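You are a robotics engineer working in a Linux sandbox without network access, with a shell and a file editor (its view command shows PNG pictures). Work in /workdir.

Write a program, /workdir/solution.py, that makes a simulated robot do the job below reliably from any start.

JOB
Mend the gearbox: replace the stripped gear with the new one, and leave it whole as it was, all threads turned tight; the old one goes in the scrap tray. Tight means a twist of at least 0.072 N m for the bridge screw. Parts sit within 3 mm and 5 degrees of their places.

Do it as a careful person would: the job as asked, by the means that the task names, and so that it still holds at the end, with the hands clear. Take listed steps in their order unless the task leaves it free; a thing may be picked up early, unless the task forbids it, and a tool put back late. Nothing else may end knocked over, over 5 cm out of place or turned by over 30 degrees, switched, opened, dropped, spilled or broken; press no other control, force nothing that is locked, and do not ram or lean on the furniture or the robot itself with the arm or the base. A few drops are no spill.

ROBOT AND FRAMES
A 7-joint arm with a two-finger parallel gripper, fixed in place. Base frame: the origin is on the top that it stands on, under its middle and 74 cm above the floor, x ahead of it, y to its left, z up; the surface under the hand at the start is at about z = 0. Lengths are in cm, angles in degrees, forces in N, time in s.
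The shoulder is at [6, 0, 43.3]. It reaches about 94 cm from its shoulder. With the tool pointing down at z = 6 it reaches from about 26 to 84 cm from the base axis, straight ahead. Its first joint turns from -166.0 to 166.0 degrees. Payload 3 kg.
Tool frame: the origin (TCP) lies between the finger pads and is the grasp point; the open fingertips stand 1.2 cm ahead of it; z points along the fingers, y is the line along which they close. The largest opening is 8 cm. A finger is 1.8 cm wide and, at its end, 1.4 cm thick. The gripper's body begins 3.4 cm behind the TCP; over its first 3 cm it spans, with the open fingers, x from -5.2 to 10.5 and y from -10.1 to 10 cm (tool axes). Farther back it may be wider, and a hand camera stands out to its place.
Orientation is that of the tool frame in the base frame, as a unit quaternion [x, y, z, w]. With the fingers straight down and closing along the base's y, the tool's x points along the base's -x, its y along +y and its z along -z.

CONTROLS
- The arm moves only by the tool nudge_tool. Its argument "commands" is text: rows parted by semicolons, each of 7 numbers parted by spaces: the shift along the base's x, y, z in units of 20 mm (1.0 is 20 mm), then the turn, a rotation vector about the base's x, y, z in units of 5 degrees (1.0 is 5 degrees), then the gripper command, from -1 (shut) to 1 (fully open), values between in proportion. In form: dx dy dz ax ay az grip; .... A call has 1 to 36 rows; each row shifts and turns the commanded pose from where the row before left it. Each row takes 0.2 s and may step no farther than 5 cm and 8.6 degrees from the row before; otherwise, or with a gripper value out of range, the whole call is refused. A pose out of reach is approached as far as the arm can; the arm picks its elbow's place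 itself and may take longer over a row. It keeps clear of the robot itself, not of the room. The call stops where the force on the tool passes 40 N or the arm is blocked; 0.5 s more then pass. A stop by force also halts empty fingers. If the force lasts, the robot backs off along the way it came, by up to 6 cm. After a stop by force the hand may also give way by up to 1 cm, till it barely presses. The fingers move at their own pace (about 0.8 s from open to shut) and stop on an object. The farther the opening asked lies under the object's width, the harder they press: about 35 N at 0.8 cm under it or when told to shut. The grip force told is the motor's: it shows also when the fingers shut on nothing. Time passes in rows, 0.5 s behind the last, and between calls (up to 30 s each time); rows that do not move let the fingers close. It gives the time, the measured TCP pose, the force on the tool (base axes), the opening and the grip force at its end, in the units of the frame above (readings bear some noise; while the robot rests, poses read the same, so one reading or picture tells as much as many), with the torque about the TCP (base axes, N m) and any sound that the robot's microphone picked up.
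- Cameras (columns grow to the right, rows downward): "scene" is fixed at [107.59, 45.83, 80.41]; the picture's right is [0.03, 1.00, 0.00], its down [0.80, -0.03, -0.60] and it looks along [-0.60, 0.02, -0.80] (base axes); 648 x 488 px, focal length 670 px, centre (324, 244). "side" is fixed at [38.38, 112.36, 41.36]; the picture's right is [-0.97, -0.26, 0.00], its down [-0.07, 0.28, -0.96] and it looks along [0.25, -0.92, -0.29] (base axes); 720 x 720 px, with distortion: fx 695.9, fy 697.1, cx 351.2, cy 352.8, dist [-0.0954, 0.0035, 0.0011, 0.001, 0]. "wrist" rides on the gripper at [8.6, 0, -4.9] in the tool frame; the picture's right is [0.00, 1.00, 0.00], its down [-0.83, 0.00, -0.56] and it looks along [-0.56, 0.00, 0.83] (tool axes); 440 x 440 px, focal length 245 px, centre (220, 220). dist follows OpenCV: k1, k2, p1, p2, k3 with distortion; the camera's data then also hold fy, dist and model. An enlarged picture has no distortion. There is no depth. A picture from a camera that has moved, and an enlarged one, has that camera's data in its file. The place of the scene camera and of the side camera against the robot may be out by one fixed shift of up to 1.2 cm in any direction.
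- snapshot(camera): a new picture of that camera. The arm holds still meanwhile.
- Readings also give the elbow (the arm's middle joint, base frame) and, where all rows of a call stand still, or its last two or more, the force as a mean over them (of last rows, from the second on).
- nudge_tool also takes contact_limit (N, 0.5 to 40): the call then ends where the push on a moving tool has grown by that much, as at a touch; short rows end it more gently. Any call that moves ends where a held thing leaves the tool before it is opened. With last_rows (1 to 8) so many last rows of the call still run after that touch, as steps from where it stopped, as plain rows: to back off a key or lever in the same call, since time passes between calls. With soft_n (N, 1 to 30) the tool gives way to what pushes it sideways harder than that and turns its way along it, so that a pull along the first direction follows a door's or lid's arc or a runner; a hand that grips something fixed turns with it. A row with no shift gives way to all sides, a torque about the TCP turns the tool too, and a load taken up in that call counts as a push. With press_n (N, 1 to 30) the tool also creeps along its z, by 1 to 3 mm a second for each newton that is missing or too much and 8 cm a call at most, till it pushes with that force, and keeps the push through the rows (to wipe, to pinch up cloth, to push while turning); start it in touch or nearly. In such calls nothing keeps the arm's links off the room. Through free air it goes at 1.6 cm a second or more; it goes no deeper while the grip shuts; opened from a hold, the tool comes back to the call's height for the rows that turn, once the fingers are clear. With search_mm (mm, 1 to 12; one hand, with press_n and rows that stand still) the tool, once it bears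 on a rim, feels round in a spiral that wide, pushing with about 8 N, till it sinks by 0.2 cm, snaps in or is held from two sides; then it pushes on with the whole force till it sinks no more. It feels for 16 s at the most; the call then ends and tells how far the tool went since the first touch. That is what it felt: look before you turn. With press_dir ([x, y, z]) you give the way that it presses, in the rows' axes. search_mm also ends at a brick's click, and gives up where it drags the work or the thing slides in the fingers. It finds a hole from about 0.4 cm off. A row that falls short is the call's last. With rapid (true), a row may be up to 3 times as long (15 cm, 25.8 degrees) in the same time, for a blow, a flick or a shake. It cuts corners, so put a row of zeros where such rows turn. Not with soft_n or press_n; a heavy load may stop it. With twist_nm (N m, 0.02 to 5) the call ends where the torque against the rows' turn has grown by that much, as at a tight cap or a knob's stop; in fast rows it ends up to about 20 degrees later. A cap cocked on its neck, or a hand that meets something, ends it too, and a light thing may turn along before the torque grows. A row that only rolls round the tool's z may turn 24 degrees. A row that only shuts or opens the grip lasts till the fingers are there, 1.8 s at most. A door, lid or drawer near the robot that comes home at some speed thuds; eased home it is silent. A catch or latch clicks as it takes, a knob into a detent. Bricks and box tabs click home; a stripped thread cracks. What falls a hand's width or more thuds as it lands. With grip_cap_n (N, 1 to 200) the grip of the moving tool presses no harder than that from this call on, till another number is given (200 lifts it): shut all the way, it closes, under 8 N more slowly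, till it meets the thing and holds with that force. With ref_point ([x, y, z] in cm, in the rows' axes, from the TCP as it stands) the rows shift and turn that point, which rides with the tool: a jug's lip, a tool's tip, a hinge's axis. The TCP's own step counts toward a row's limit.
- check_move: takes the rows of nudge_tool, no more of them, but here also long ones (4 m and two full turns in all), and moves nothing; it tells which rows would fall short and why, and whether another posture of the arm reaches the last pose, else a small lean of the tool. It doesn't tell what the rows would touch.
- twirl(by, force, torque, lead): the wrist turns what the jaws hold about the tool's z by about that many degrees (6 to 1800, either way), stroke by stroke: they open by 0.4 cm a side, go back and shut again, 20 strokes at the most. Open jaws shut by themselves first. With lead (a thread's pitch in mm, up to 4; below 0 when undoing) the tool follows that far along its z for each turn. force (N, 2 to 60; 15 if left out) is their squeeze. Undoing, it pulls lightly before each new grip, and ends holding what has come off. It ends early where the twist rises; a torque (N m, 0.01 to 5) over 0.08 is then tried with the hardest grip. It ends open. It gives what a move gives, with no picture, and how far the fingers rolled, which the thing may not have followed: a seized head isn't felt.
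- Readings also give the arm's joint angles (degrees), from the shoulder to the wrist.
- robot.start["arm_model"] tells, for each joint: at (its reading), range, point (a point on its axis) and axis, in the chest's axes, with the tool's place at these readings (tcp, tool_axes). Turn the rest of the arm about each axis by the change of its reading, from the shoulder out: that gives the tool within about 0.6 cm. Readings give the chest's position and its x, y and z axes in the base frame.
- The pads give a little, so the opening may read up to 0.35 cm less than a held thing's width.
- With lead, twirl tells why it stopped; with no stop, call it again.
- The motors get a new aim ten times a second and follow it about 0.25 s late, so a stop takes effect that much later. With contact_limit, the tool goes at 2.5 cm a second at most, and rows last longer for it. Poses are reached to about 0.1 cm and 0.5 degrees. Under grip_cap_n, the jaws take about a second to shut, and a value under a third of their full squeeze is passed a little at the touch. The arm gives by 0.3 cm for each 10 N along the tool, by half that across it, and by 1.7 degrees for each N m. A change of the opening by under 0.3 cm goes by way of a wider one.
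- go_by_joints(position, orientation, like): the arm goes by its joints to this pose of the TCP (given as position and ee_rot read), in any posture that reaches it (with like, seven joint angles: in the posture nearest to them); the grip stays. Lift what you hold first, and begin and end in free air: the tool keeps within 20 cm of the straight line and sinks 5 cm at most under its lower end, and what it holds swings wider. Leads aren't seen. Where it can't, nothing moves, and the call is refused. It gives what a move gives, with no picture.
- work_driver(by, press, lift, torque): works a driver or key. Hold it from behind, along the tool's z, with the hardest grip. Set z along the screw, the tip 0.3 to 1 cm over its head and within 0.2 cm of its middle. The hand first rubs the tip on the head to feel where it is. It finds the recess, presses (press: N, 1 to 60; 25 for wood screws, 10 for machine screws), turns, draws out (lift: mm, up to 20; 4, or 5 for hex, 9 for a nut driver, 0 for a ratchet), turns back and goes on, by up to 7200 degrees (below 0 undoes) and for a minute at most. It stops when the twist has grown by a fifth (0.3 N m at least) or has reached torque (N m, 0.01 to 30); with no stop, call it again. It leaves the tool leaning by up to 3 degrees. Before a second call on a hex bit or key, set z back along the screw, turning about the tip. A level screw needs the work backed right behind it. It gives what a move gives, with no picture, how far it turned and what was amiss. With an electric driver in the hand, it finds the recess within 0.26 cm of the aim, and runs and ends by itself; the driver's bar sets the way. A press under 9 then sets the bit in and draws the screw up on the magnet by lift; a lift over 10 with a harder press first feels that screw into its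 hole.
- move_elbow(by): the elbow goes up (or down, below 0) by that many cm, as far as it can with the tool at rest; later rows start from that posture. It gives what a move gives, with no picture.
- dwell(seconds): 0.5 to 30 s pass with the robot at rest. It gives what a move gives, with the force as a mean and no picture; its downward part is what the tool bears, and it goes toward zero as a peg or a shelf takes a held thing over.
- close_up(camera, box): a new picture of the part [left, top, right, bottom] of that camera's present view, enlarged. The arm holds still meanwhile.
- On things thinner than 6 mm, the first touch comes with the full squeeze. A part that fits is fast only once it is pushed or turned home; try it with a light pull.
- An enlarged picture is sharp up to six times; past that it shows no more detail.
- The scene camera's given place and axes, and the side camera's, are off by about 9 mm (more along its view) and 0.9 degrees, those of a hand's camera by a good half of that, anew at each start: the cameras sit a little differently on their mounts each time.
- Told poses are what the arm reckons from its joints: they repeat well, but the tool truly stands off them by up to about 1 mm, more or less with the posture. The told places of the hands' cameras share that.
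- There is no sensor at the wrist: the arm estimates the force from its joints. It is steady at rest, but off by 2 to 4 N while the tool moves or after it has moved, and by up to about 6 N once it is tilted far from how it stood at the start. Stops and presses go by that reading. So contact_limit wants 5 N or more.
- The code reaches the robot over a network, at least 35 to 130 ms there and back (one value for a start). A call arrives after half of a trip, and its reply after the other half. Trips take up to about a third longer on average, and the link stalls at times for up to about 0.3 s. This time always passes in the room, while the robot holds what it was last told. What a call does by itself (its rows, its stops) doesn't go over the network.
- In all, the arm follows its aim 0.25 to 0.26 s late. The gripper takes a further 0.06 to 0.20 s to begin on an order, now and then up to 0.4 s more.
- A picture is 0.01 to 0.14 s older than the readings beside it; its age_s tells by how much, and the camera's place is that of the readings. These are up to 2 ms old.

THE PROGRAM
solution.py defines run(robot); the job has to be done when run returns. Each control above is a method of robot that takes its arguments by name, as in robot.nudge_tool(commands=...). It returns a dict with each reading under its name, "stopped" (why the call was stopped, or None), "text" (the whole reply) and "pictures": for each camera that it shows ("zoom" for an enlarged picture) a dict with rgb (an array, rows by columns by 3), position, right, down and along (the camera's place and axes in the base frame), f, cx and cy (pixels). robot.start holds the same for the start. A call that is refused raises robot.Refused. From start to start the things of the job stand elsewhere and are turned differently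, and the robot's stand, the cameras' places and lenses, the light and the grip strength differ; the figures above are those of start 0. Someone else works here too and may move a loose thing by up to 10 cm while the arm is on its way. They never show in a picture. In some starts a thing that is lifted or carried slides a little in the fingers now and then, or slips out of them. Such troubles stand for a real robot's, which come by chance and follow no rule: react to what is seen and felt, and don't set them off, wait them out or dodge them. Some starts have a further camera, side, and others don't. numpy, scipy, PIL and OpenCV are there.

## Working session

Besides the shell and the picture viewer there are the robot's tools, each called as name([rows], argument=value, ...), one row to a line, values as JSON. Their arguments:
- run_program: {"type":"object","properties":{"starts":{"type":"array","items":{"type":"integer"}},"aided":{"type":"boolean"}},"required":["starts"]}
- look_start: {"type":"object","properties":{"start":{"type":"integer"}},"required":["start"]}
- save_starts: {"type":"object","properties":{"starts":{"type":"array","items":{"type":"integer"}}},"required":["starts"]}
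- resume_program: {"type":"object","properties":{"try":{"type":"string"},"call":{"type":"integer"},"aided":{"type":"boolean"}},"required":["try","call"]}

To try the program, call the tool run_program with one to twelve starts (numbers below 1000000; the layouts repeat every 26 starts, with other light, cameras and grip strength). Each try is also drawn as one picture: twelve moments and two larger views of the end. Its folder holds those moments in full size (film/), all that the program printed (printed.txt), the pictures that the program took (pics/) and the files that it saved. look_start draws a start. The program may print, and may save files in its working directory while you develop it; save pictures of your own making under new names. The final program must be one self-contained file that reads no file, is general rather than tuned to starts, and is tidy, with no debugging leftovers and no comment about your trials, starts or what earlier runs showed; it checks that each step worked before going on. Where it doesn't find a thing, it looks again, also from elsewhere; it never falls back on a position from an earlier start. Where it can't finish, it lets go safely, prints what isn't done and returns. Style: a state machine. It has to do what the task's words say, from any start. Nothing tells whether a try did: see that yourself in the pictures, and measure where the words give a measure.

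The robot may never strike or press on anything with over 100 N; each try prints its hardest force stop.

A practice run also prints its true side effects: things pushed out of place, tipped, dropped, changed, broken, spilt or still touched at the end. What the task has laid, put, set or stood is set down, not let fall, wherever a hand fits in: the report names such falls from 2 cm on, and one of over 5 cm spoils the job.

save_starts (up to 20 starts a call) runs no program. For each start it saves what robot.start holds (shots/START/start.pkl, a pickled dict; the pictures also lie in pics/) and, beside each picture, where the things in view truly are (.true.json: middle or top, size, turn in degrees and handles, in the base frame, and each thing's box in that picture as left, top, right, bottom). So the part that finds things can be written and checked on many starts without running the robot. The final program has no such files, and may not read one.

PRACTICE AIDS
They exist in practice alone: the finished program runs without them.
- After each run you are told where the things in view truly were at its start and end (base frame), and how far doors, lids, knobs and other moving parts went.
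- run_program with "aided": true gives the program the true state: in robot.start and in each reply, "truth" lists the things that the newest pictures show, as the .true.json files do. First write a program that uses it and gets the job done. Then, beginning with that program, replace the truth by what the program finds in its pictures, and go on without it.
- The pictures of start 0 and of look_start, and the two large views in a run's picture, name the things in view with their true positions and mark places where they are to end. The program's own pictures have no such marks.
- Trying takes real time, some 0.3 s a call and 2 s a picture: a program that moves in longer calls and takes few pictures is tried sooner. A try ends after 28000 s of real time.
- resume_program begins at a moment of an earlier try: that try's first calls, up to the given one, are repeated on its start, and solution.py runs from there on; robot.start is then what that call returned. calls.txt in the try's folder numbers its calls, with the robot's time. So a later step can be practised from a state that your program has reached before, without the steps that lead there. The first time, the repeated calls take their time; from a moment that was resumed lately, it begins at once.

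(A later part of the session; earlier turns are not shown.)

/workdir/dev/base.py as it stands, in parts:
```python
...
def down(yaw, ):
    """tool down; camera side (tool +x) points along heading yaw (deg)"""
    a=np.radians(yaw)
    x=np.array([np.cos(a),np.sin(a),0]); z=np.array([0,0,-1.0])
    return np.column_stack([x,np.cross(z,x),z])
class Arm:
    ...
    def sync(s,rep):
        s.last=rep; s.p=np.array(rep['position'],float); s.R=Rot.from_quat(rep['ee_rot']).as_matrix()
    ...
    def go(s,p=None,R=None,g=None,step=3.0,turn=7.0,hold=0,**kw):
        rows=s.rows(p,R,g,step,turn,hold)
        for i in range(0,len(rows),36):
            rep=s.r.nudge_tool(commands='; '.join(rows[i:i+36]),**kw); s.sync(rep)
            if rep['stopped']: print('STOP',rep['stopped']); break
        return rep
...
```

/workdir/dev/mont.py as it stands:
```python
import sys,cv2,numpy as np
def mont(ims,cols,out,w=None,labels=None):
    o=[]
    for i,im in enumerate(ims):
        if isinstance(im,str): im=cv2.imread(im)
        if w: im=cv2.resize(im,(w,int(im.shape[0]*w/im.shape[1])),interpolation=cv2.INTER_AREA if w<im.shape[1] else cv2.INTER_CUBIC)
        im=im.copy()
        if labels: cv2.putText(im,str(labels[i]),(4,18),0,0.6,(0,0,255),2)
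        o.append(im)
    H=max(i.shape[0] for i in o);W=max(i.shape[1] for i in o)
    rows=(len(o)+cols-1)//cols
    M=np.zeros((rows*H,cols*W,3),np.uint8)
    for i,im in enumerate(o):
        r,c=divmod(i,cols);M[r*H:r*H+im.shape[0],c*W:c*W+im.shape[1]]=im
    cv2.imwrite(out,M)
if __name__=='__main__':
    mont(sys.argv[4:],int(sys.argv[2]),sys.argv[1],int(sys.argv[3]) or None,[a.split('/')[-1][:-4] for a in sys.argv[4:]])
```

View /workdir/dev/m1.png

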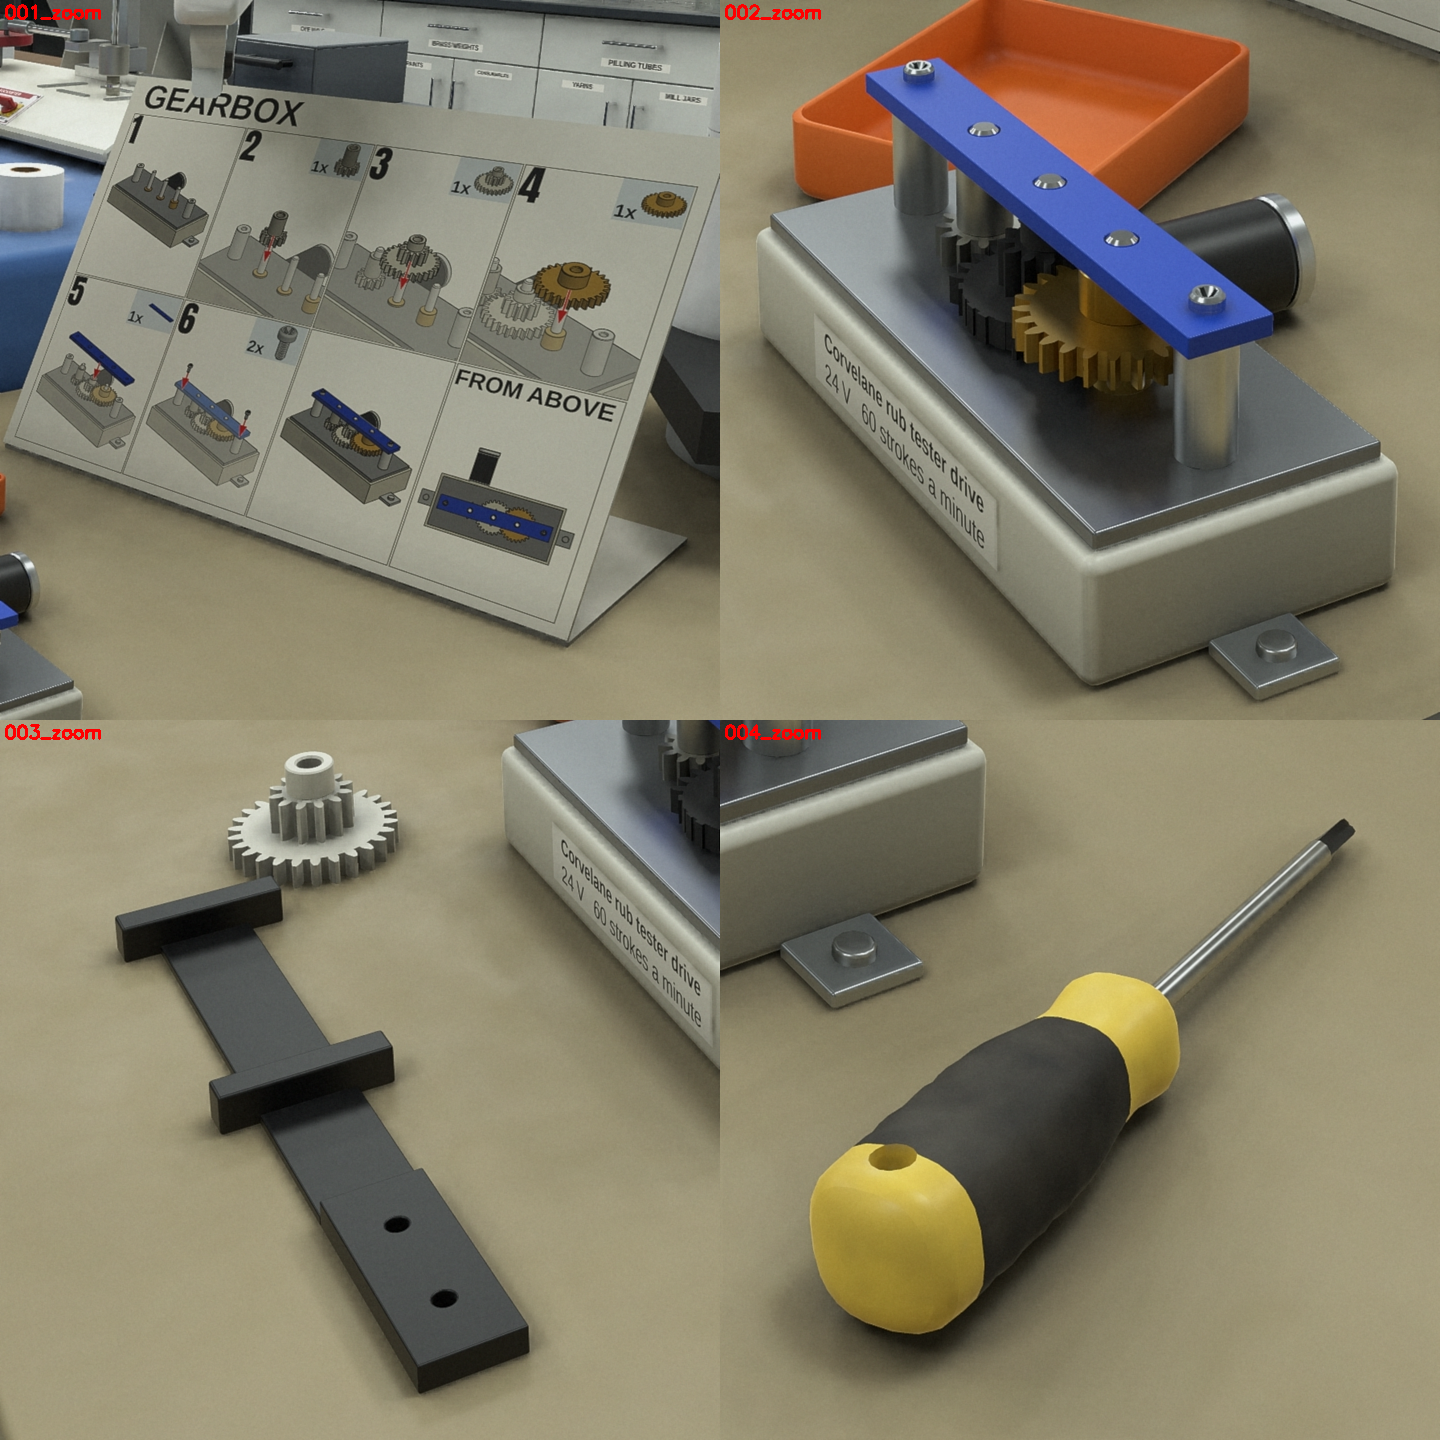

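View /workdir/dev/m2.png

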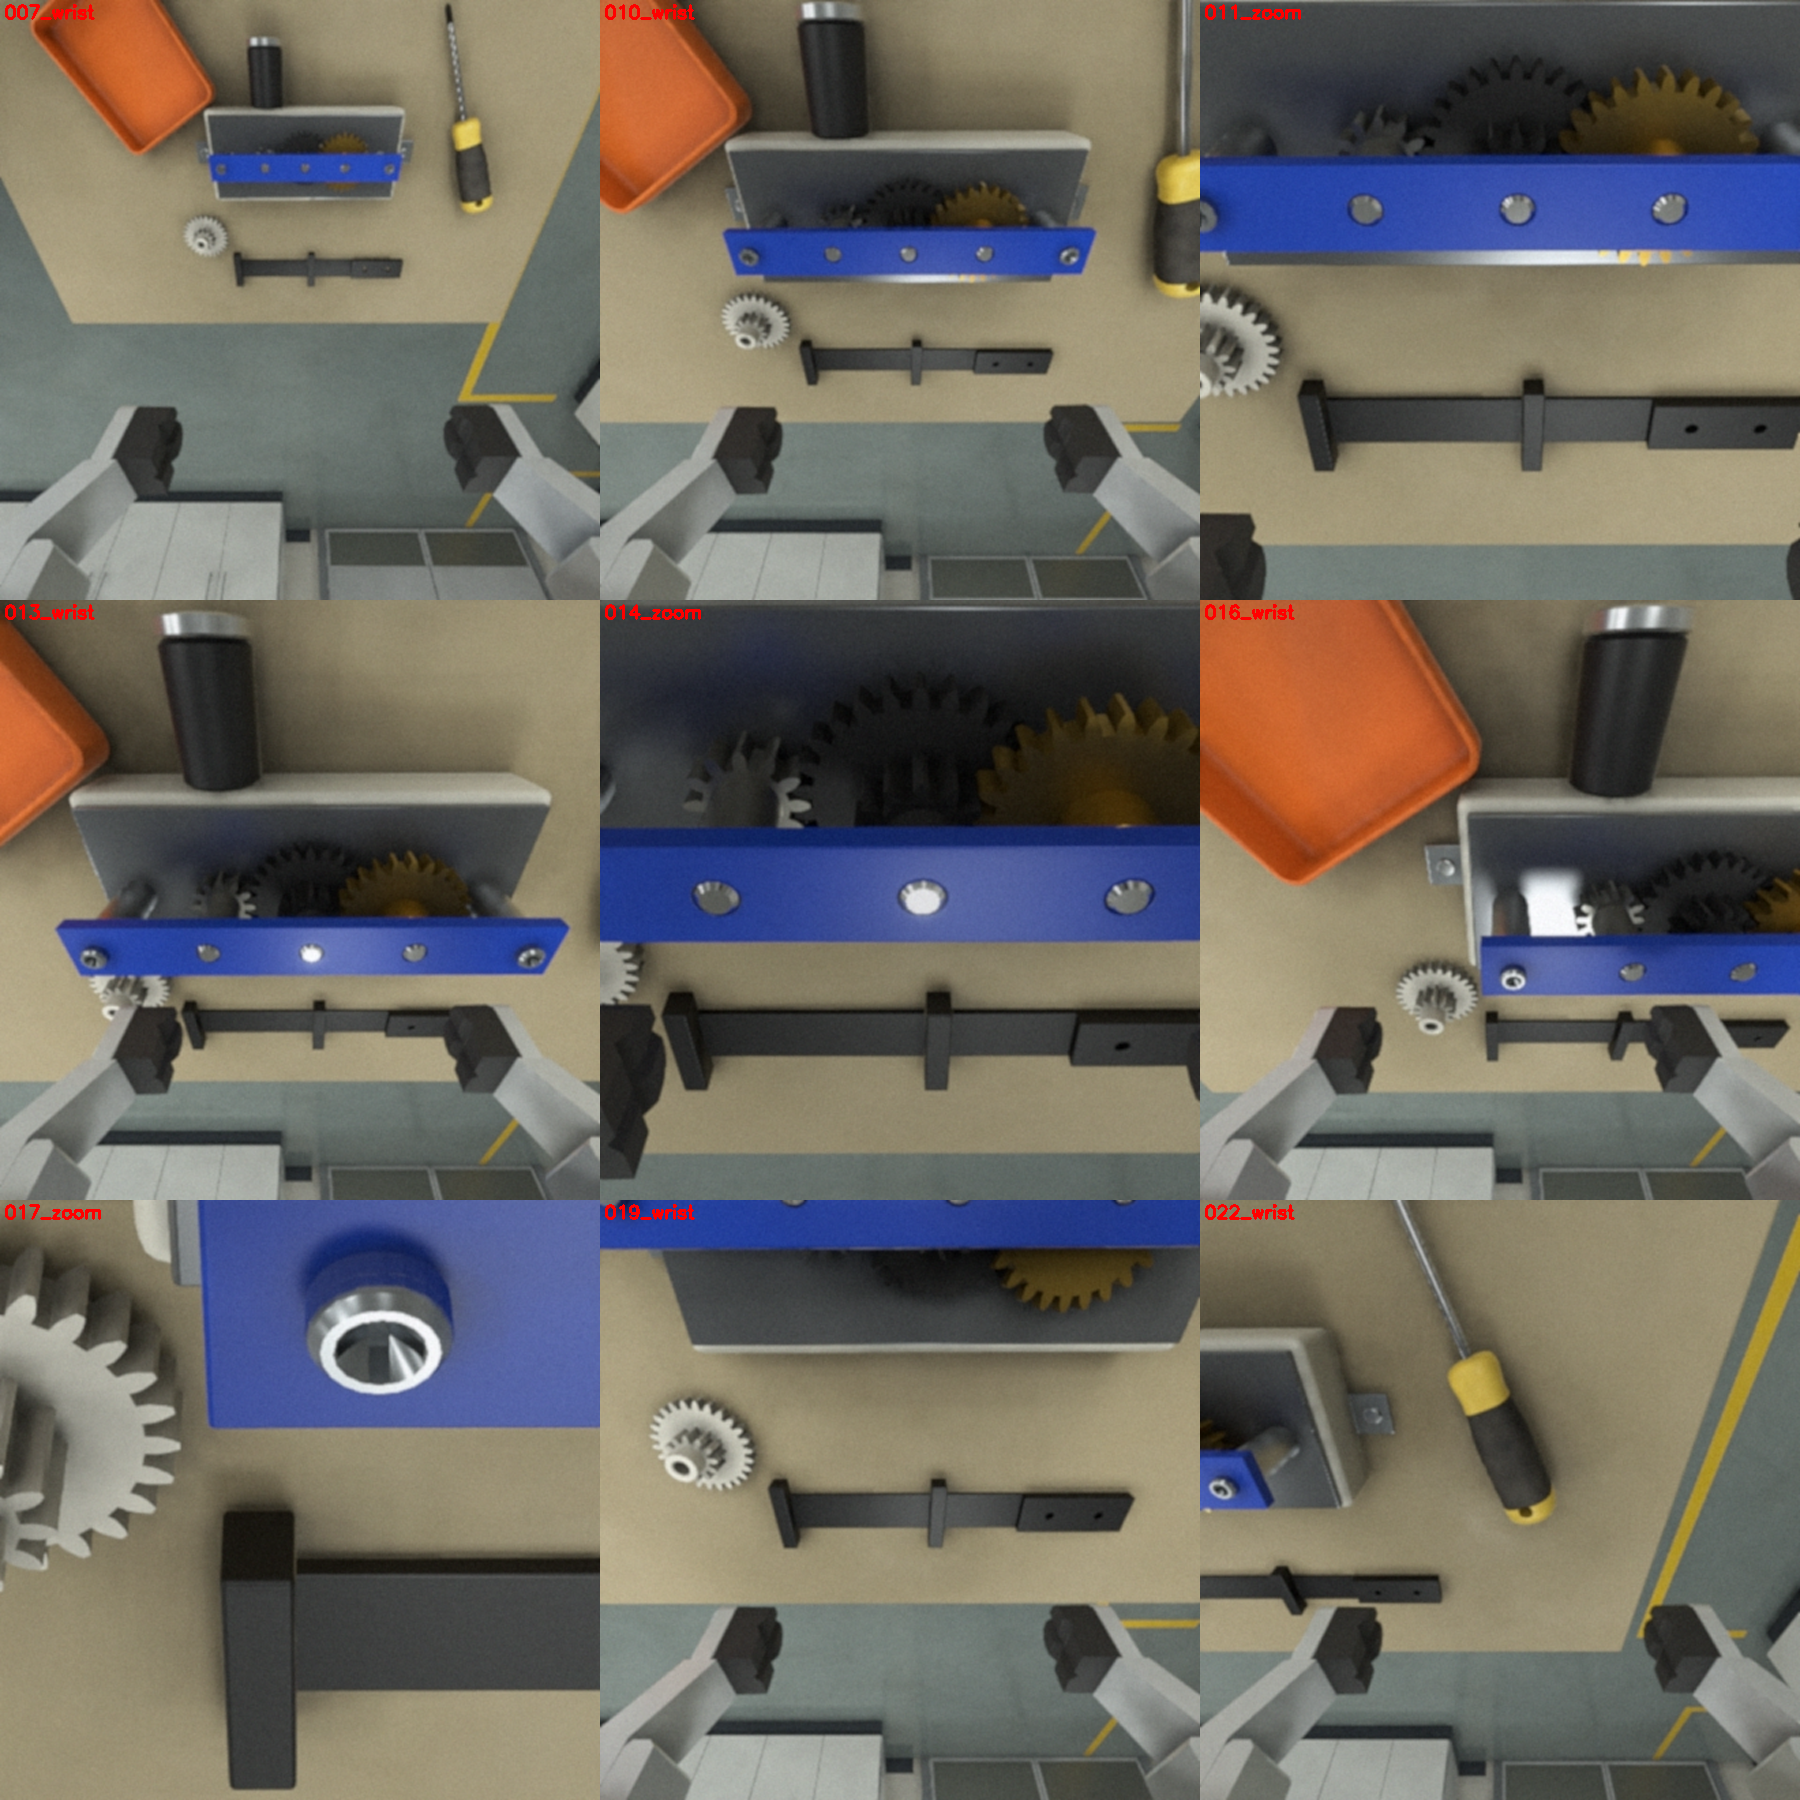

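```bash
cd /workdir; cat >> dev/base.py <<'E'
def brief(rep,tag=''):
    t=rep['text'].split('\n')
    skip=('chest','elbow','joint angles','joints allow','ee_rot')
    print(tag,'|',' | '.join(x for x in t if not x.startswith(skip)))
def tr(rep,names=('bridge screw',)):
    for t in rep.get('truth') or []:
        if t['name'] in names: print('     T',t['name'],t['centre'],t['yaw'],t['tilt'],t['foot_top_z'])
E
cat dev/base.py > solution.py; cat >> solution.py <<'E'
def run(robot):
    A=Arm(robot)
    r=A.go([45,18,36])
    r=A.go([62.9,41.8,30],down(225))
    r=robot.close_up(camera='wrist',box=[60,270,170,380]); 
    r=A.go([62.9,41.8,14],g=-0.5); brief(r)
    r=robot.close_up(camera='wrist',box=[165,270,275,380]); 
    r=A.go(g=-1,hold=4); brief(r)
    r=robot.close_up(camera='wrist',box=[165,270,275,380]); 
    r=A.go([62.9,41.8,10.5],g=-0.5,hold=3); brief(r)
    r=A.go([62.9,41.8,8.5],step=0.2,contact_limit=6); brief(r,'touch')
    z=r['position'][2]
    r=A.go([62.9,41.8,z+0.1]); brief(r)
    r=robot.close_up(camera='wrist',box=[165,270,275,380]); 
    r=robot.close_up(camera='side',box=[260,400,340,480]); 
    r=A.go(g=-1,hold=4); brief(r)
    r=robot.close_up(camera='wrist',box=[165,270,275,380]); 
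    r=robot.twirl(by=-90,force=40,lead=-0.8); brief(r,'twirl'); 
    r=robot.close_up(camera='wrist',box=[165,270,275,380]); tr(r)
    r=robot.twirl(by=-360,force=40,lead=-0.8); brief(r,'twirl'); 
    r=robot.close_up(camera='wrist',box=[165,270,275,380]); tr(r)
    r=robot.twirl(by=-1800,force=20,lead=-0.8); brief(r,'twirl'); 
    r=robot.close_up(camera='wrist',box=[165,270,275,380]); tr(r)
E
```

```text
(no output)
```

run_program(starts=[0], aided=true)

```text
start 0: the program ran to its end; ended at 130 s after 20 calls; force stops 0; side effects: none; picture: runs/004_start0/film.png
truly, at the start (base frame, cm): steel pinion middle [60.0, 44.7, 5.8], turned 135.0 degrees; new gear middle [73.4, 45.5, 1.6], turned 70.0 degrees; brass gear middle [54.6, 50.1, 6.3], turned 135.0 degrees; bridge plate middle [57.3, 47.4, 7.7], turned 135.0 degrees; bridge screw middle [62.9, 41.8, 7.6], turned 135.0 degrees; bridge screw middle [51.7, 53.0, 7.6], turned 135.0 degrees; stripped gear middle [57.1, 47.2, 5.8], turned 135.0 degrees; scrap top [63.3, 29.6, 0.4], turned 76.0 degrees; leaflet middle [36.4, 15.6, 13.3], turned 150.0 degrees; scrap tray middle [63.3, 29.6, 1.4], turned 76.0 degrees; label roll middle [63.6, -14.1, 13.5], turned 135.0 degrees
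truly, at the end (base frame, cm): steel pinion middle [60.0, 44.7, 5.8], turned 135.0 degrees; new gear middle [73.4, 45.5, 1.6], turned 70.0 degrees; brass gear middle [54.6, 50.1, 6.3], turned 135.0 degrees; bridge plate middle [57.3, 47.4, 7.7], turned 135.0 degrees; bridge screw middle [62.9, 41.8, 8.0], turned 163.0 degrees; bridge screw middle [51.7, 53.0, 7.6], turned 135.0 degrees; stripped gear middle [57.1, 47.2, 5.8], turned 135.0 degrees; scrap top [63.3, 29.6, 0.4], turned 76.0 degrees; scrap tray middle [63.3, 29.6, 1.4], turned 76.0 degrees; cross screwdriver middle [43.1, 57.0, 1.5], turned -112.0 degrees; leaflet middle [36.4, 15.6, 13.3], turned 150.0 degrees
 | time: 5.7 | position: [62.94, 41.72, 14.01] | wrist_force: [-0.6, 1.1, 0.8] | moment: [-0.11, -0.17, -0.02] | opening: 2.02 | grip_force: 0.0
 | time: 7.7 | position: [62.89, 41.71, 13.96] | wrist_force: [-0.6, 0.6, 0.0] | mean force: [-0.38, 0.82, 0.06] | moment: [-0.04, -0.13, -0.04] | opening: 0.0 | grip_force: 25.8
 | time: 9.3 | position: [62.92, 41.78, 10.5] | wrist_force: [0.0, 0.0, 0.6] | mean force: [0.04, 0.12, 0.55] | moment: [-0.05, -0.06, -0.01] | opening: 2.0 | grip_force: 0.2
STOP stopped in row 10: the force on the tool changed by as much as was asked; the commanded pose now lies on the row's line, as far along as the tool got
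touch | time: 11.9 | position: [62.86, 41.77, 9.24] | wrist_force: [-0.6, 0.3, 0.8] | moment: [-0.14, 0.03, -0.08] | opening: 2.0 | grip_force: 0.1 | stopped in row 10: the force on the tool changed by as much as was asked; the commanded pose now lies on the row's line, as far along as the tool got
 | time: 12.6 | position: [62.96, 41.77, 9.32] | wrist_force: [-0.4, 0.5, -0.4] | moment: [-0.12, 0.0, -0.1] | opening: 2.0 | grip_force: 0.0
 | time: 14.7 | position: [62.88, 41.82, 9.32] | wrist_force: [-1.9, 1.7, 0.0] | mean force: [-1.66, 1.62, 0.01] | moment: [-0.06, 0.03, -0.08] | opening: 0.77 | grip_force: 35.2
twirl | time: 21.9 | position: [62.82, 41.85, 9.34] | wrist_force: [0.5, -0.1, 0.1] | mean force: [0.49, 0.09, 0.14] | moment: [-0.07, 0.04, -0.02] | opening: 1.47 | grip_force: 0.0 | fingers rolled: -90.0 | strokes: 2
     T bridge screw [62.9, 41.8, 7.6] -135.0 0 [6.9, 8.4]
     T bridge screw [51.7, 53.0, 7.6] 135.0 0 [6.9, 8.4]
twirl | time: 57.2 | position: [62.85, 41.8, 9.42] | wrist_force: [-1.1, 0.5, -0.4] | mean force: [-1.03, 0.53, -0.37] | moment: [-0.11, 0.02, -0.06] | opening: 1.47 | grip_force: 0.1 | fingers rolled: -360.0 | strokes: 4
     T bridge screw [62.9, 41.8, 7.7] -136.0 0 [7.0, 8.5]
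     T bridge screw [51.7, 53.0, 7.6] 135.0 0 [6.9, 8.4]
twirl | time: 130.3 | position: [62.87, 41.86, 9.67] | wrist_force: [-0.7, -0.5, -0.9] | mean force: [-0.85, -0.45, -0.77] | moment: [0.01, -0.11, -0.01] | opening: 1.5 | grip_force: 0.0 | fingers rolled: -1020.0 | strokes: 7
     T bridge screw [62.9, 41.8, 8.0] 163.0 0 [7.2, 8.7]
     T bridge screw [51.7, 53.0, 7.6] 135.0 0 [6.9, 8.4]
```

```bash
cd /workdir; P=runs/004_start0/pics; python3 dev/mont.py dev/m1.png 3 440 $P/*_zoom.png
```

```text
(no output)
```

View /workdir/dev/m1.png

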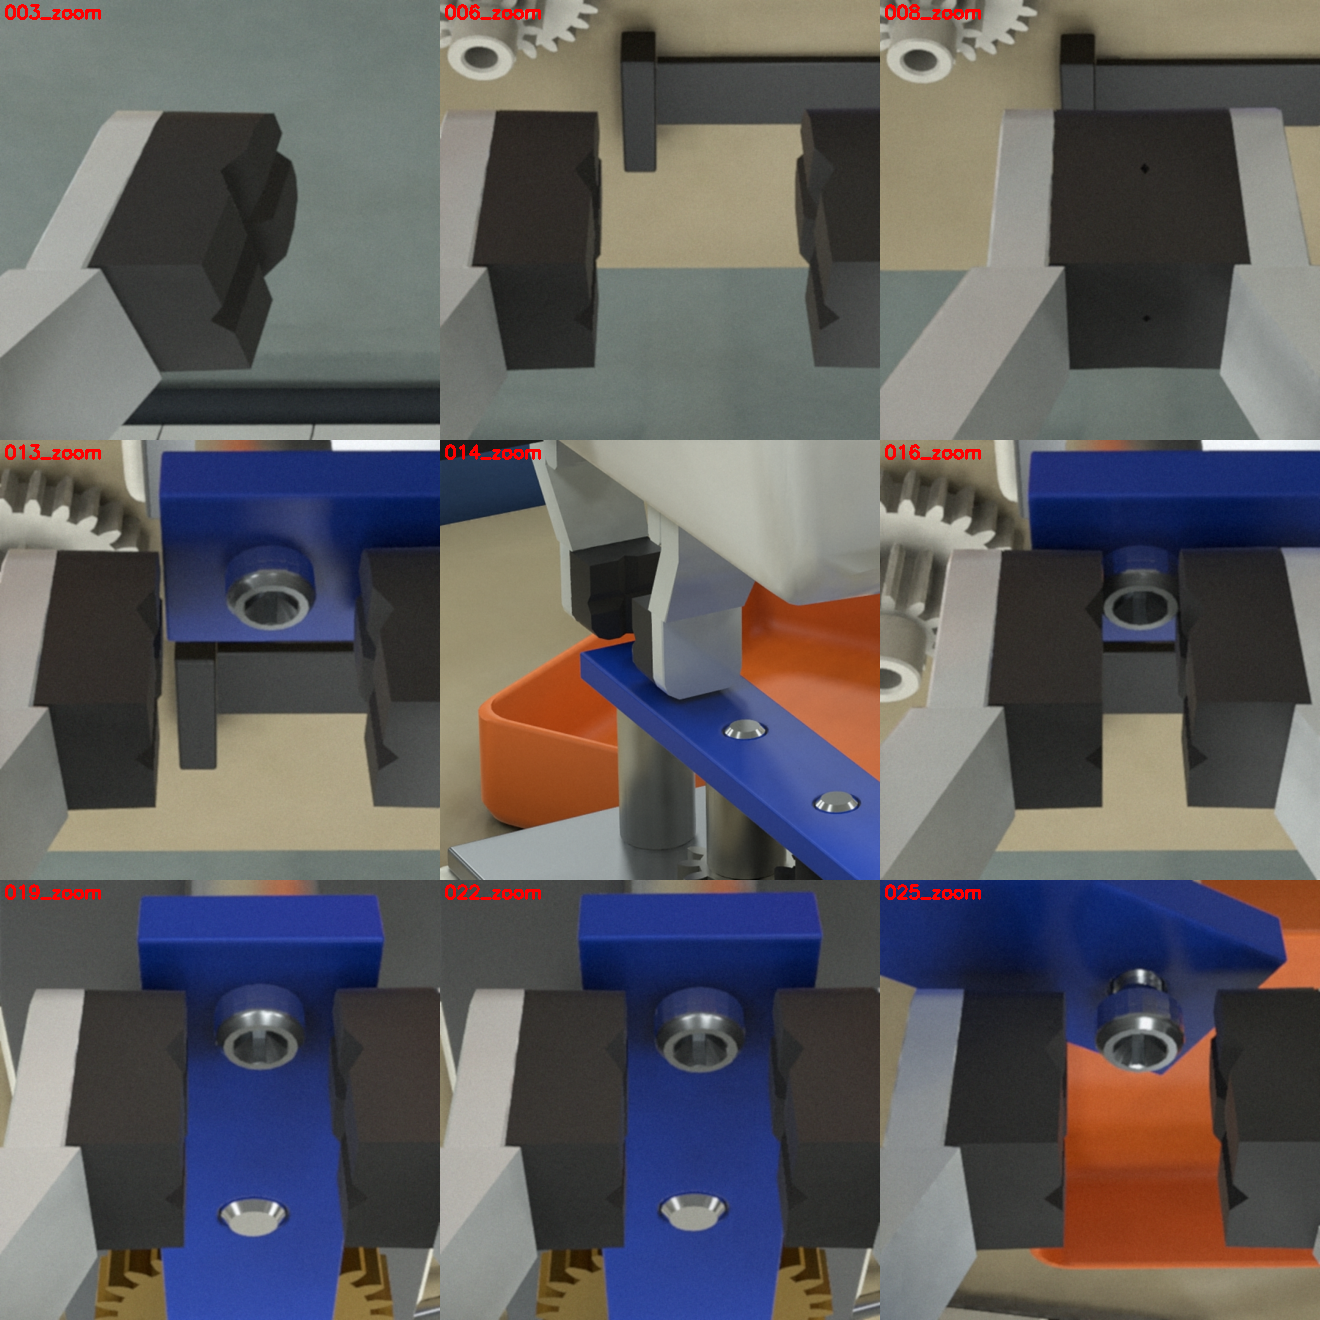

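```bash
cd /workdir; cat dev/base.py > solution.py; cat >> solution.py <<'E'
def run(robot):
    A=Arm(robot); A.g=-0.63
    Z=lambda: robot.close_up(camera='wrist',box=[165,270,275,380])
    for i in range(3):
        r=robot.twirl(by=-1800,force=20,lead=-1.0); brief(r,'twirl'); A.sync(r)
        tr(Z())
        if r['opening']<1.0: break
    A.g=-1
    p=A.p.copy()
    r=A.go(p+[0,0,2.0],step=0.3); brief(r,'lift'); tr(Z())
    r=robot.close_up(camera='side',box=[260,380,340,460]);
    r=A.go(p+[0,0,-0.6],step=0.2,contact_limit=5); brief(r,'down'); tr(Z())
    for i in range(4):
        r=robot.twirl(by=1800,force=20,lead=1.0,torque=0.1); brief(r,'twirl'); A.sync(r)
        tr(Z())
        if 'twist' in r['text'] or 'tight' in r['text']: break
E
```

```text
(no output)
```

resume_program(try="runs/004_start0", call=19, aided=true)

```text
start 0: the program ran to its end; ended at 334 s after 11 calls; force stops 0; side effects: none; picture: runs/005_start0/film.png
truly, at the start (base frame, cm): steel pinion middle [60.0, 44.7, 5.8], turned 135.0 degrees; new gear middle [73.4, 45.5, 1.6], turned 70.0 degrees; brass gear middle [54.6, 50.1, 6.3], turned 135.0 degrees; bridge plate middle [57.3, 47.4, 7.7], turned 135.0 degrees; bridge screw middle [62.9, 41.8, 7.6], turned 135.0 degrees; bridge screw middle [51.7, 53.0, 7.6], turned 135.0 degrees; stripped gear middle [57.1, 47.2, 5.8], turned 135.0 degrees; scrap top [63.3, 29.6, 0.4], turned 76.0 degrees; leaflet middle [36.4, 15.6, 13.3], turned 150.0 degrees; scrap tray middle [63.3, 29.6, 1.4], turned 76.0 degrees; label roll middle [63.6, -14.1, 13.5], turned 135.0 degrees
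truly, at the end (base frame, cm): steel pinion middle [60.0, 44.7, 5.8], turned 135.0 degrees; new gear middle [73.4, 45.5, 1.6], turned 70.0 degrees; brass gear middle [54.6, 50.1, 6.3], turned 135.0 degrees; bridge plate middle [57.3, 47.4, 7.7], turned 135.0 degrees; bridge screw middle [62.9, 41.8, 7.6], turned 132.0 degrees; bridge screw middle [51.7, 53.0, 7.6], turned 135.0 degrees; stripped gear middle [57.1, 47.2, 5.8], turned 135.0 degrees; scrap top [63.3, 29.6, 0.4], turned 76.0 degrees; scrap tray middle [63.3, 29.6, 1.4], turned 76.0 degrees; cross screwdriver middle [43.1, 57.0, 1.5], turned -112.0 degrees; leaflet middle [36.4, 15.6, 13.3], turned 150.0 degrees
twirl | time: 184.5 | position: [62.83, 41.79, 10.36] | wrist_force: [-1.1, -0.2, -0.4] | moment: [0.04, 0.0, -0.1] | opening: 0.79 | grip_force: 26.6 | fingers rolled: -710.0 | strokes: 5 | stopped: it has come off its thread and is still held
     T bridge screw [62.8, 41.8, 8.6] 153.0 0 [7.8, 9.4]
     T bridge screw [51.7, 53.0, 7.6] 135.0 0 [6.9, 8.4]
lift | time: 186.5 | position: [62.76, 41.84, 12.44] | wrist_force: [-0.2, 0.0, -0.9] | moment: [0.02, -0.02, -0.11] | opening: 0.79 | grip_force: 26.8
     T bridge screw [62.8, 41.8, 10.7] 153.0 0 [9.9, 11.5]
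     T bridge screw [51.7, 53.0, 7.6] 135.0 0 [6.9, 8.4]
STOP stopped in row 14: the force on the tool changed by as much as was asked; the commanded pose now lies on the row's line, as far along as the tool got
down | time: 190.2 | position: [62.85, 41.87, 9.87] | wrist_force: [-0.8, -0.1, 0.7] | moment: [0.0, -0.08, -0.06] | opening: 0.75 | grip_force: 25.7 | stopped in row 14: the force on the tool changed by as much as was asked; the commanded pose now lies on the row's line, as far along as the tool got
     T bridge screw [62.9, 41.8, 8.1] 151.0 0 [7.3, 8.9]
     T bridge screw [51.7, 53.0, 7.6] 135.0 0 [6.9, 8.4]
twirl | time: 251.3 | position: [62.83, 41.83, 9.54] | wrist_force: [-0.1, -0.9, -0.9] | mean force: [-0.25, -0.67, -0.79] | moment: [0.14, -0.01, -0.05] | opening: 1.5 | grip_force: 0.1 | fingers rolled: 1210.0 | strokes: 7
     T bridge screw [62.9, 41.8, 7.8] 26.0 0 [7.1, 8.6]
     T bridge screw [51.7, 53.0, 7.6] 135.0 0 [6.9, 8.4]
twirl | time: 333.6 | position: [62.82, 41.79, 9.38] | wrist_force: [0.4, 0.1, 0.2] | mean force: [0.5, 0.2, 0.17] | moment: [0.06, -0.1, -0.07] | opening: 1.53 | grip_force: 0.1 | fingers rolled: 974.0 | strokes: 9 | stopped: the twist at the wrist rose to the torque asked for
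     T bridge screw [62.9, 41.8, 7.6] 132.0 0 [6.9, 8.4]
     T bridge screw [51.7, 53.0, 7.6] 135.0 0 [6.9, 8.4]
```

```bash
cd /workdir; cat runs/005_start0/calls.txt | tail -14| cut -c1-100; cat dev/base.py > solution.py; cat >> solution.py <<'E'
def run(robot):
    A=Arm(robot); A.g=-0.63
    Z=lambda: robot.close_up(camera='wrist',box=[165,270,275,380])
    for tq in (0.1,0.12,0.15,0.2,0.25,0.3,0.4,0.6):
        r=robot.twirl(by=60,force=20,lead=0.8,torque=tq); brief(r,'twirl %g'%tq); A.sync(r)
        tr(r)
E
```

```text
17 57.2 s twirl
18 57.2 s close_up
19 130.3 s twirl
20 184.5 s twirl
21 184.6 s close_up
22 186.5 s nudge_tool
23 186.6 s close_up
24 186.6 s close_up
25 190.2 s nudge_tool
26 190.2 s close_up
27 251.3 s twirl
28 251.3 s close_up
29 333.6 s twirl
30 333.7 s close_up
```

resume_program(try="runs/005_start0", call=30, aided=true)

```text
start 0: the program ran to its end; ended at 426 s after 8 calls; force stops 0; side effects: none; picture: runs/006_start0/film.png
truly, at the start (base frame, cm): steel pinion middle [60.0, 44.7, 5.8], turned 135.0 degrees; new gear middle [73.4, 45.5, 1.6], turned 70.0 degrees; brass gear middle [54.6, 50.1, 6.3], turned 135.0 degrees; bridge plate middle [57.3, 47.4, 7.7], turned 135.0 degrees; bridge screw middle [62.9, 41.8, 7.6], turned 135.0 degrees; bridge screw middle [51.7, 53.0, 7.6], turned 135.0 degrees; stripped gear middle [57.1, 47.2, 5.8], turned 135.0 degrees; scrap top [63.3, 29.6, 0.4], turned 76.0 degrees; leaflet middle [36.4, 15.6, 13.3], turned 150.0 degrees; scrap tray middle [63.3, 29.6, 1.4], turned 76.0 degrees; label roll middle [63.6, -14.1, 13.5], turned 135.0 degrees
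truly, at the end (base frame, cm): steel pinion middle [60.0, 44.7, 5.8], turned 135.0 degrees; new gear middle [73.4, 45.5, 1.6], turned 70.0 degrees; brass gear middle [54.6, 50.1, 6.3], turned 135.0 degrees; bridge plate middle [57.3, 47.4, 7.7], turned 135.0 degrees; bridge screw middle [62.9, 41.8, 7.6], turned 128.0 degrees; bridge screw middle [51.7, 53.0, 7.6], turned 135.0 degrees; stripped gear middle [57.1, 47.2, 5.8], turned 135.0 degrees; scrap top [63.3, 29.6, 0.4], turned 76.0 degrees; scrap tray middle [63.3, 29.6, 1.4], turned 76.0 degrees; cross screwdriver middle [43.1, 57.0, 1.5], turned -112.0 degrees; leaflet middle [36.4, 15.6, 13.3], turned 150.0 degrees
60.0 | strokes: 2
     T bridge screw [62.9, 41.8, 7.6] 131.0 0 [6.9, 8.4]
     T bridge screw [51.7, 53.0, 7.6] 135.0 0 [6.9, 8.4]
twirl 0.12 | time: 356.7 | position: [62.85, 41.81, 9.33] | wrist_force: [-0.8, 0.2, 0.0] | mean force: [-0.71, 0.43, 0.06] | moment: [-0.09, -0.16, -0.13] | opening: 1.47 | grip_force: 0.0 | fingers rolled: 60.0 | strokes: 1
     T bridge screw [62.9, 41.8, 7.6] 130.0 0 [6.9, 8.4]
     T bridge screw [51.7, 53.0, 7.6] 135.0 0 [6.9, 8.4]
twirl 0.15 | time: 363.1 | position: [62.85, 41.81, 9.32] | wrist_force: [0.4, 0.7, -0.9] | mean force: [0.35, 0.62, -0.84] | moment: [-0.02, 0.02, -0.02] | opening: 1.47 | grip_force: 0.0 | fingers rolled: 60.0 | strokes: 1
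     T bridge screw [62.9, 41.8, 7.6] 130.0 0 [6.9, 8.4]
     T bridge screw [51.7, 53.0, 7.6] 135.0 0 [6.9, 8.4]
twirl 0.2 | time: 375.8 | position: [62.84, 41.83, 9.32] | wrist_force: [0.1, -0.7, 0.3] | mean force: [0.07, -0.63, 0.21] | moment: [0.09, -0.04, -0.02] | opening: 1.47 | grip_force: 0.1 | fingers rolled: 60.0 | strokes: 1
     T bridge screw [62.9, 41.8, 7.6] 129.0 0 [6.9, 8.4]
     T bridge screw [51.7, 53.0, 7.6] 135.0 0 [6.9, 8.4]
twirl 0.25 | time: 388.5 | position: [62.84, 41.82, 9.32] | wrist_force: [0.0, -0.2, -1.0] | mean force: [0.1, -0.14, -1.03] | moment: [-0.05, 0.02, -0.03] | opening: 1.46 | grip_force: 0.1 | fingers rolled: 60.0 | strokes: 1
     T bridge screw [62.9, 41.8, 7.6] 129.0 0 [6.9, 8.4]
     T bridge screw [51.7, 53.0, 7.6] 135.0 0 [6.9, 8.4]
twirl 0.3 | time: 400.9 | position: [62.85, 41.8, 9.31] | wrist_force: [0.5, 0.1, 0.0] | mean force: [0.37, 0.12, -0.01] | moment: [-0.02, -0.01, -0.08] | opening: 1.46 | grip_force: 0.1 | fingers rolled: 60.0 | strokes: 1
     T bridge screw [62.9, 41.8, 7.6] 128.0 0 [6.9, 8.4]
     T bridge screw [51.7, 53.0, 7.6] 135.0 0 [6.9, 8.4]
twirl 0.4 | time: 413.5 | position: [62.86, 41.8, 9.32] | wrist_force: [0.3, -0.7, -0.4] | mean force: [0.21, -0.56, -0.39] | moment: [0.17, 0.0, -0.08] | opening: 1.47 | grip_force: 0.2 | fingers rolled: 60.0 | strokes: 1
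     T bridge screw [62.9, 41.8, 7.6] 128.0 0 [6.9, 8.4]
     T bridge screw [51.7, 53.0, 7.6] 135.0 0 [6.9, 8.4]
twirl 0.6 | time: 426.2 | position: [62.86, 41.78, 9.35] | wrist_force: [0.7, 0.1, -1.2] | mean force: [0.66, 0.21, -1.14] | moment: [0.07, 0.07, -0.06] | opening: 1.46 | grip_force: 0.0 | fingers rolled: 60.0 | strokes: 1
     T bridge screw [62.9, 41.8, 7.6] 128.0 0 [6.9, 8.4]
     T bridge screw [51.7, 53.0, 7.6] 135.0 0 [6.9, 8.4]
```

```bash
cd /workdir; cat dev/base.py > solution.py; cat >> solution.py <<'E'
def run(robot):
    A=Arm(robot); A.g=-0.6
    def mz(n=30):
        v=[]
        for i in range(n):
            r=robot.dwell(seconds=0.5); v.append(r['moment'])
        v=np.array(v); return np.round(v.mean(0),3),np.round(v.std(0),3)
    def roll(d,step=2.0,g=None):
        if g is not None: A.g=g
        n=int(np.ceil(abs(d)/step))
        r=robot.nudge_tool(commands='; '.join(['0 0 0 0 0 %.4f %.3f'%(d/n/5,A.g)]*n)); A.sync(r); return r
    r=robot.dwell(seconds=5); brief(r)
    print('rest',mz())
    r=roll(-10); print('open cw',mz())
    r=roll(10); print('open ccw',mz())
    r=robot.nudge_tool(commands='0 0 0 0 0 0 -1; 0 0 0 0 0 0 -1; 0 0 0 0 0 0 -1'); A.g=-1; brief(r); print('shut',mz())
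    for d in (-2,-2,-4,-8,-16,4,4,4,8,8,16,-16,-8,-8,-4,-4,-4,-8):
        r=roll(d); 
        y=[t['yaw'] for t in r['truth'] if t['name']=='bridge screw']
        print(d,'first',r['moment'],mz(20),y,r['joint angles'][6],r['grip_force'],r['opening'])
E
```

```text
(no output)
```

resume_program(try="runs/005_start0", call=30, aided=true)

```text
start 0: the program ran to its end; ended at 867 s after 502 calls; force stops 0; side effects: gd screw0 is still touched; picture: runs/007_start0/film.png
truly, at the start (base frame, cm): steel pinion middle [60.0, 44.7, 5.8], turned 135.0 degrees; new gear middle [73.4, 45.5, 1.6], turned 70.0 degrees; brass gear middle [54.6, 50.1, 6.3], turned 135.0 degrees; bridge plate middle [57.3, 47.4, 7.7], turned 135.0 degrees; bridge screw middle [62.9, 41.8, 7.6], turned 135.0 degrees; bridge screw middle [51.7, 53.0, 7.6], turned 135.0 degrees; stripped gear middle [57.1, 47.2, 5.8], turned 135.0 degrees; scrap top [63.3, 29.6, 0.4], turned 76.0 degrees; leaflet middle [36.4, 15.6, 13.3], turned 150.0 degrees; scrap tray middle [63.3, 29.6, 1.4], turned 76.0 degrees; label roll middle [63.6, -14.1, 13.5], turned 135.0 degrees
truly, at the end (base frame, cm): steel pinion middle [60.0, 44.7, 5.8], turned 135.0 degrees; new gear middle [73.4, 45.5, 1.6], turned 70.0 degrees; brass gear middle [54.6, 50.1, 6.3], turned 135.0 degrees; bridge plate middle [57.3, 47.4, 7.7], turned 135.0 degrees; bridge screw middle [62.9, 41.8, 7.6], turned 128.0 degrees; bridge screw middle [51.7, 53.0, 7.6], turned 135.0 degrees; stripped gear middle [57.1, 47.2, 5.8], turned 135.0 degrees; scrap top [63.3, 29.6, 0.4], turned 76.0 degrees; scrap tray middle [63.3, 29.6, 1.4], turned 76.0 degrees; cross screwdriver middle [43.1, 57.0, 1.5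], turned -112.0 degrees; leaflet middle [36.4, 15.6, 13.3], turned 150.0 degrees
0.067, -0.075]), array([0.039, 0.022, 0.012]))
 | time: 437.5 | position: [62.85, 41.76, 9.39] | wrist_force: [-1.8, 0.2, 0.3] | mean force: [-1.04, 0.4, -0.17] | moment: [0.11, -0.04, -0.05] | opening: 0.73 | grip_force: 35.0
shut (array([ 0.016,  0.005, -0.058]), array([0.046, 0.042, 0.026]))
-2 first [0.21, 0.0, -0.02] (array([ 0.123,  0.001, -0.044]), array([0.039, 0.05 , 0.02 ])) [131.0, 135.0] -18.7 35.0 0.73
-2 first [0.15, 0.06, -0.08] (array([ 0.063,  0.059, -0.031]), array([0.035, 0.041, 0.034])) [130.0, 135.0] -16.8 34.7 0.73
-4 first [0.07, -0.02, 0.01] (array([ 0.065, -0.053, -0.014]), array([0.04 , 0.048, 0.02 ])) [129.0, 135.0] -13.3 35.0 0.73
-8 first [0.04, 0.07, 0.0] (array([ 0.035, -0.014, -0.038]), array([0.047, 0.05 , 0.031])) [128.0, 135.0] -6.4 35.1 0.74
-16 first [0.02, -0.08, -0.06] (array([ 0.002, -0.048, -0.067]), array([0.012, 0.029, 0.009])) [128.0, 135.0] -6.7 24.9 0.0
4 first [0.14, -0.05, -0.13] (array([ 0.146,  0.02 , -0.152]), array([0.014, 0.03 , 0.011])) [128.0, 135.0] -10.0 25.3 0.0
4 first [0.15, 0.01, -0.09] (array([ 0.121,  0.07 , -0.081]), array([0.014, 0.019, 0.009])) [128.0, 135.0] -13.8 25.4 0.0
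4 first [0.14, 0.0, -0.08] (array([ 0.117,  0.03 , -0.062]), array([0.02 , 0.016, 0.015])) [128.0, 135.0] -16.9 25.4 0.0
8 first [0.02, -0.09, -0.08] (array([ 0.002, -0.018, -0.055]), array([0.016, 0.018, 0.019])) [128.0, 135.0] -24.2 24.8 0.0
8 first [0.06, -0.02, -0.13] (array([-0.017, -0.015, -0.129]), array([0.024, 0.014, 0.009])) [128.0, 135.0] -31.0 25.3 0.0
16 first [0.05, 0.1, 0.01] (array([0.044, 0.11 , 0.002]), array([0.016, 0.017, 0.013])) [128.0, 135.0] -45.3 25.3 0.0
-16 first [-0.03, 0.04, -0.1] (array([-0.076,  0.001, -0.144]), array([0.03 , 0.039, 0.028])) [128.0, 135.0] -31.3 25.3 0.0
-8 first [0.0, 0.14, -0.17] (array([ 0.016,  0.135, -0.166]), array([0.017, 0.018, 0.014])) [128.0, 135.0] -24.4 25.1 0.0
-8 first [0.06, 0.15, -0.03] (array([ 0.06 ,  0.121, -0.026]), array([0.04 , 0.021, 0.009])) [128.0, 135.0] -17.3 25.3 0.0
-4 first [0.01, 0.07, -0.07] (array([-0.049,  0.039, -0.043]), array([0.014, 0.015, 0.007])) [128.0, 135.0] -14.0 24.7 0.0
-4 first [0.01, 0.01, -0.17] (array([ 0.028,  0.026, -0.158]), array([0.012, 0.017, 0.012])) [128.0, 135.0] -10.3 25.1 0.0
-4 first [-0.03, 0.12, -0.1] (array([-0.003,  0.069, -0.072]), array([0.018, 0.012, 0.019])) [128.0, 135.0] -6.7 24.5 0.0
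-8 first [-0.12, 0.14, -0.1] (array([-0.105,  0.11 , -0.083]), array([0.015, 0.034, 0.008])) [128.0, 135.0] 0.4 25.3 0.0
```

```bash
cd /workdir; cat runs/007_start0/printed.txt | cut -c1-250
```

```text
 | time: 339.2 | position: [62.86, 41.78, 9.37] | wrist_force: [0.2, 0.1, 0.3] | mean force: [0.25, 0.2, 0.39] | moment: [0.06, -0.11, -0.06] | opening: 1.53 | grip_force: 0.1
rest (array([ 0.013, -0.119, -0.081]), array([0.013, 0.016, 0.019]))
open cw (array([ 0.047, -0.084, -0.086]), array([0.028, 0.019, 0.007]))
open ccw (array([ 0.   , -0.067, -0.075]), array([0.039, 0.022, 0.012]))
 | time: 437.5 | position: [62.85, 41.76, 9.39] | wrist_force: [-1.8, 0.2, 0.3] | mean force: [-1.04, 0.4, -0.17] | moment: [0.11, -0.04, -0.05] | opening: 0.73 | grip_force: 35.0
shut (array([ 0.016,  0.005, -0.058]), array([0.046, 0.042, 0.026]))
-2 first [0.21, 0.0, -0.02] (array([ 0.123,  0.001, -0.044]), array([0.039, 0.05 , 0.02 ])) [131.0, 135.0] -18.7 35.0 0.73
-2 first [0.15, 0.06, -0.08] (array([ 0.063,  0.059, -0.031]), array([0.035, 0.041, 0.034])) [130.0, 135.0] -16.8 34.7 0.73
-4 first [0.07, -0.02, 0.01] (array([ 0.065, -0.053, -0.014]), array([0.04 , 0.048, 0.02 ])) [129.0, 135.0] -13.3 35.0 0.73
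-8 first [0.04, 0.07, 0.0] (array([ 0.035, -0.014, -0.038]), array([0.047, 0.05 , 0.031])) [128.0, 135.0] -6.4 35.1 0.74
-16 first [0.02, -0.08, -0.06] (array([ 0.002, -0.048, -0.067]), array([0.012, 0.029, 0.009])) [128.0, 135.0] -6.7 24.9 0.0
4 first [0.14, -0.05, -0.13] (array([ 0.146,  0.02 , -0.152]), array([0.014, 0.03 , 0.011])) [128.0, 135.0] -10.0 25.3 0.0
4 first [0.15, 0.01, -0.09] (array([ 0.121,  0.07 , -0.081]), array([0.014, 0.019, 0.009])) [128.0, 135.0] -13.8 25.4 0.0
4 first [0.14, 0.0, -0.08] (array([ 0.117,  0.03 , -0.062]), array([0.02 , 0.016, 0.015])) [128.0, 135.0] -16.9 25.4 0.0
8 first [0.02, -0.09, -0.08] (array([ 0.002, -0.018, -0.055]), array([0.016, 0.018, 0.019])) [128.0, 135.0] -24.2 24.8 0.0
8 first [0.06, -0.02, -0.13] (array([-0.017, -0.015, -0.129]), array([0.024, 0.014, 0.009])) [128.0, 135.0] -31.0 25.3 0.0
16 first [0.05, 0.1, 0.01] (array([0.044, 0.11 , 0.002]), array([0.016, 0.017, 0.013])) [128.0, 135.0] -45.3 25.3 0.0
-16 first [-0.03, 0.04, -0.1] (array([-0.076,  0.001, -0.144]), array([0.03 , 0.039, 0.028])) [128.0, 135.0] -31.3 25.3 0.0
-8 first [0.0, 0.14, -0.17] (array([ 0.016,  0.135, -0.166]), array([0.017, 0.018, 0.014])) [128.0, 135.0] -24.4 25.1 0.0
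-8 first [0.06, 0.15, -0.03] (array([ 0.06 ,  0.121, -0.026]), array([0.04 , 0.021, 0.009])) [128.0, 135.0] -17.3 25.3 0.0
-4 first [0.01, 0.07, -0.07] (array([-0.049,  0.039, -0.043]), array([0.014, 0.015, 0.007])) [128.0, 135.0] -14.0 24.7 0.0
-4 first [0.01, 0.01, -0.17] (array([ 0.028,  0.026, -0.158]), array([0.012, 0.017, 0.012])) [128.0, 135.0] -10.3 25.1 0.0
-4 first [-0.03, 0.12, -0.1] (array([-0.003,  0.069, -0.072]), array([0.018, 0.012, 0.019])) [128.0, 135.0] -6.7 24.5 0.0
-8 first [-0.12, 0.14, -0.1] (array([-0.105,  0.11 , -0.083]), array([0.015, 0.034, 0.008])) [128.0, 135.0] 0.4 25.3 0.0
```

```bash
cd /workdir; cat dev/base.py > solution.py; cat >> solution.py <<'E'
def run(robot):
    t0=time.time()
    A=Arm(robot); A.g=-0.5
    def Y(r): return [t['yaw'] for t in r['truth'] if t['name']=='bridge screw']
    def roll(d,step=2.0,**kw):
        n=int(np.ceil(abs(d)/step))
        r=robot.nudge_tool(commands='; '.join(['0 0 0 0 0 %.4f %.3f'%(d/n/5,A.g)]*n),**kw); A.sync(r)
        print('roll',d,kw,Y(r),'j7',r['joint angles'][6],'z',r['position'][2],'op',r['opening'],r['grip_force'],'F',r['wrist_force'],'M',r['moment'],r['stopped'] and r['stopped'][:60],'t',r['time'],round(time.time()-t0))
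        return r
    A.go(A.p+[0,0,3])
    r=A.go([51.66,53.02,11],down(225),hold=2)
    r=A.go([51.66,53.02,8.5],step=0.1,contact_limit=6); brief(r,'touch')
    r=A.go([51.66,53.02,A.p[2]-0.02],g=-1,hold=4); brief(r)
    robot.close_up(camera='wrist',box=[165,270,275,380])
    for tq in (0.04,0.06,0.08,0.1,0.12,0.15,0.2):
        roll(-10,step=0.5,twist_nm=tq)
        A.g=-0.6; robot.nudge_tool(commands='0 0 0 0 0 0 -0.6')
        r=A.go([51.66,53.02,A.p[2]],down(225))
        A.g=-1; robot.nudge_tool(commands='0 0 0 0 0 0 -1')
    robot.close_up(camera='wrist',box=[165,270,275,380])
    for tq in (0.04,0.06,0.08,0.1,0.12):
        roll(10,step=0.5,twist_nm=tq)
    
E
```

```text
(no output)
```

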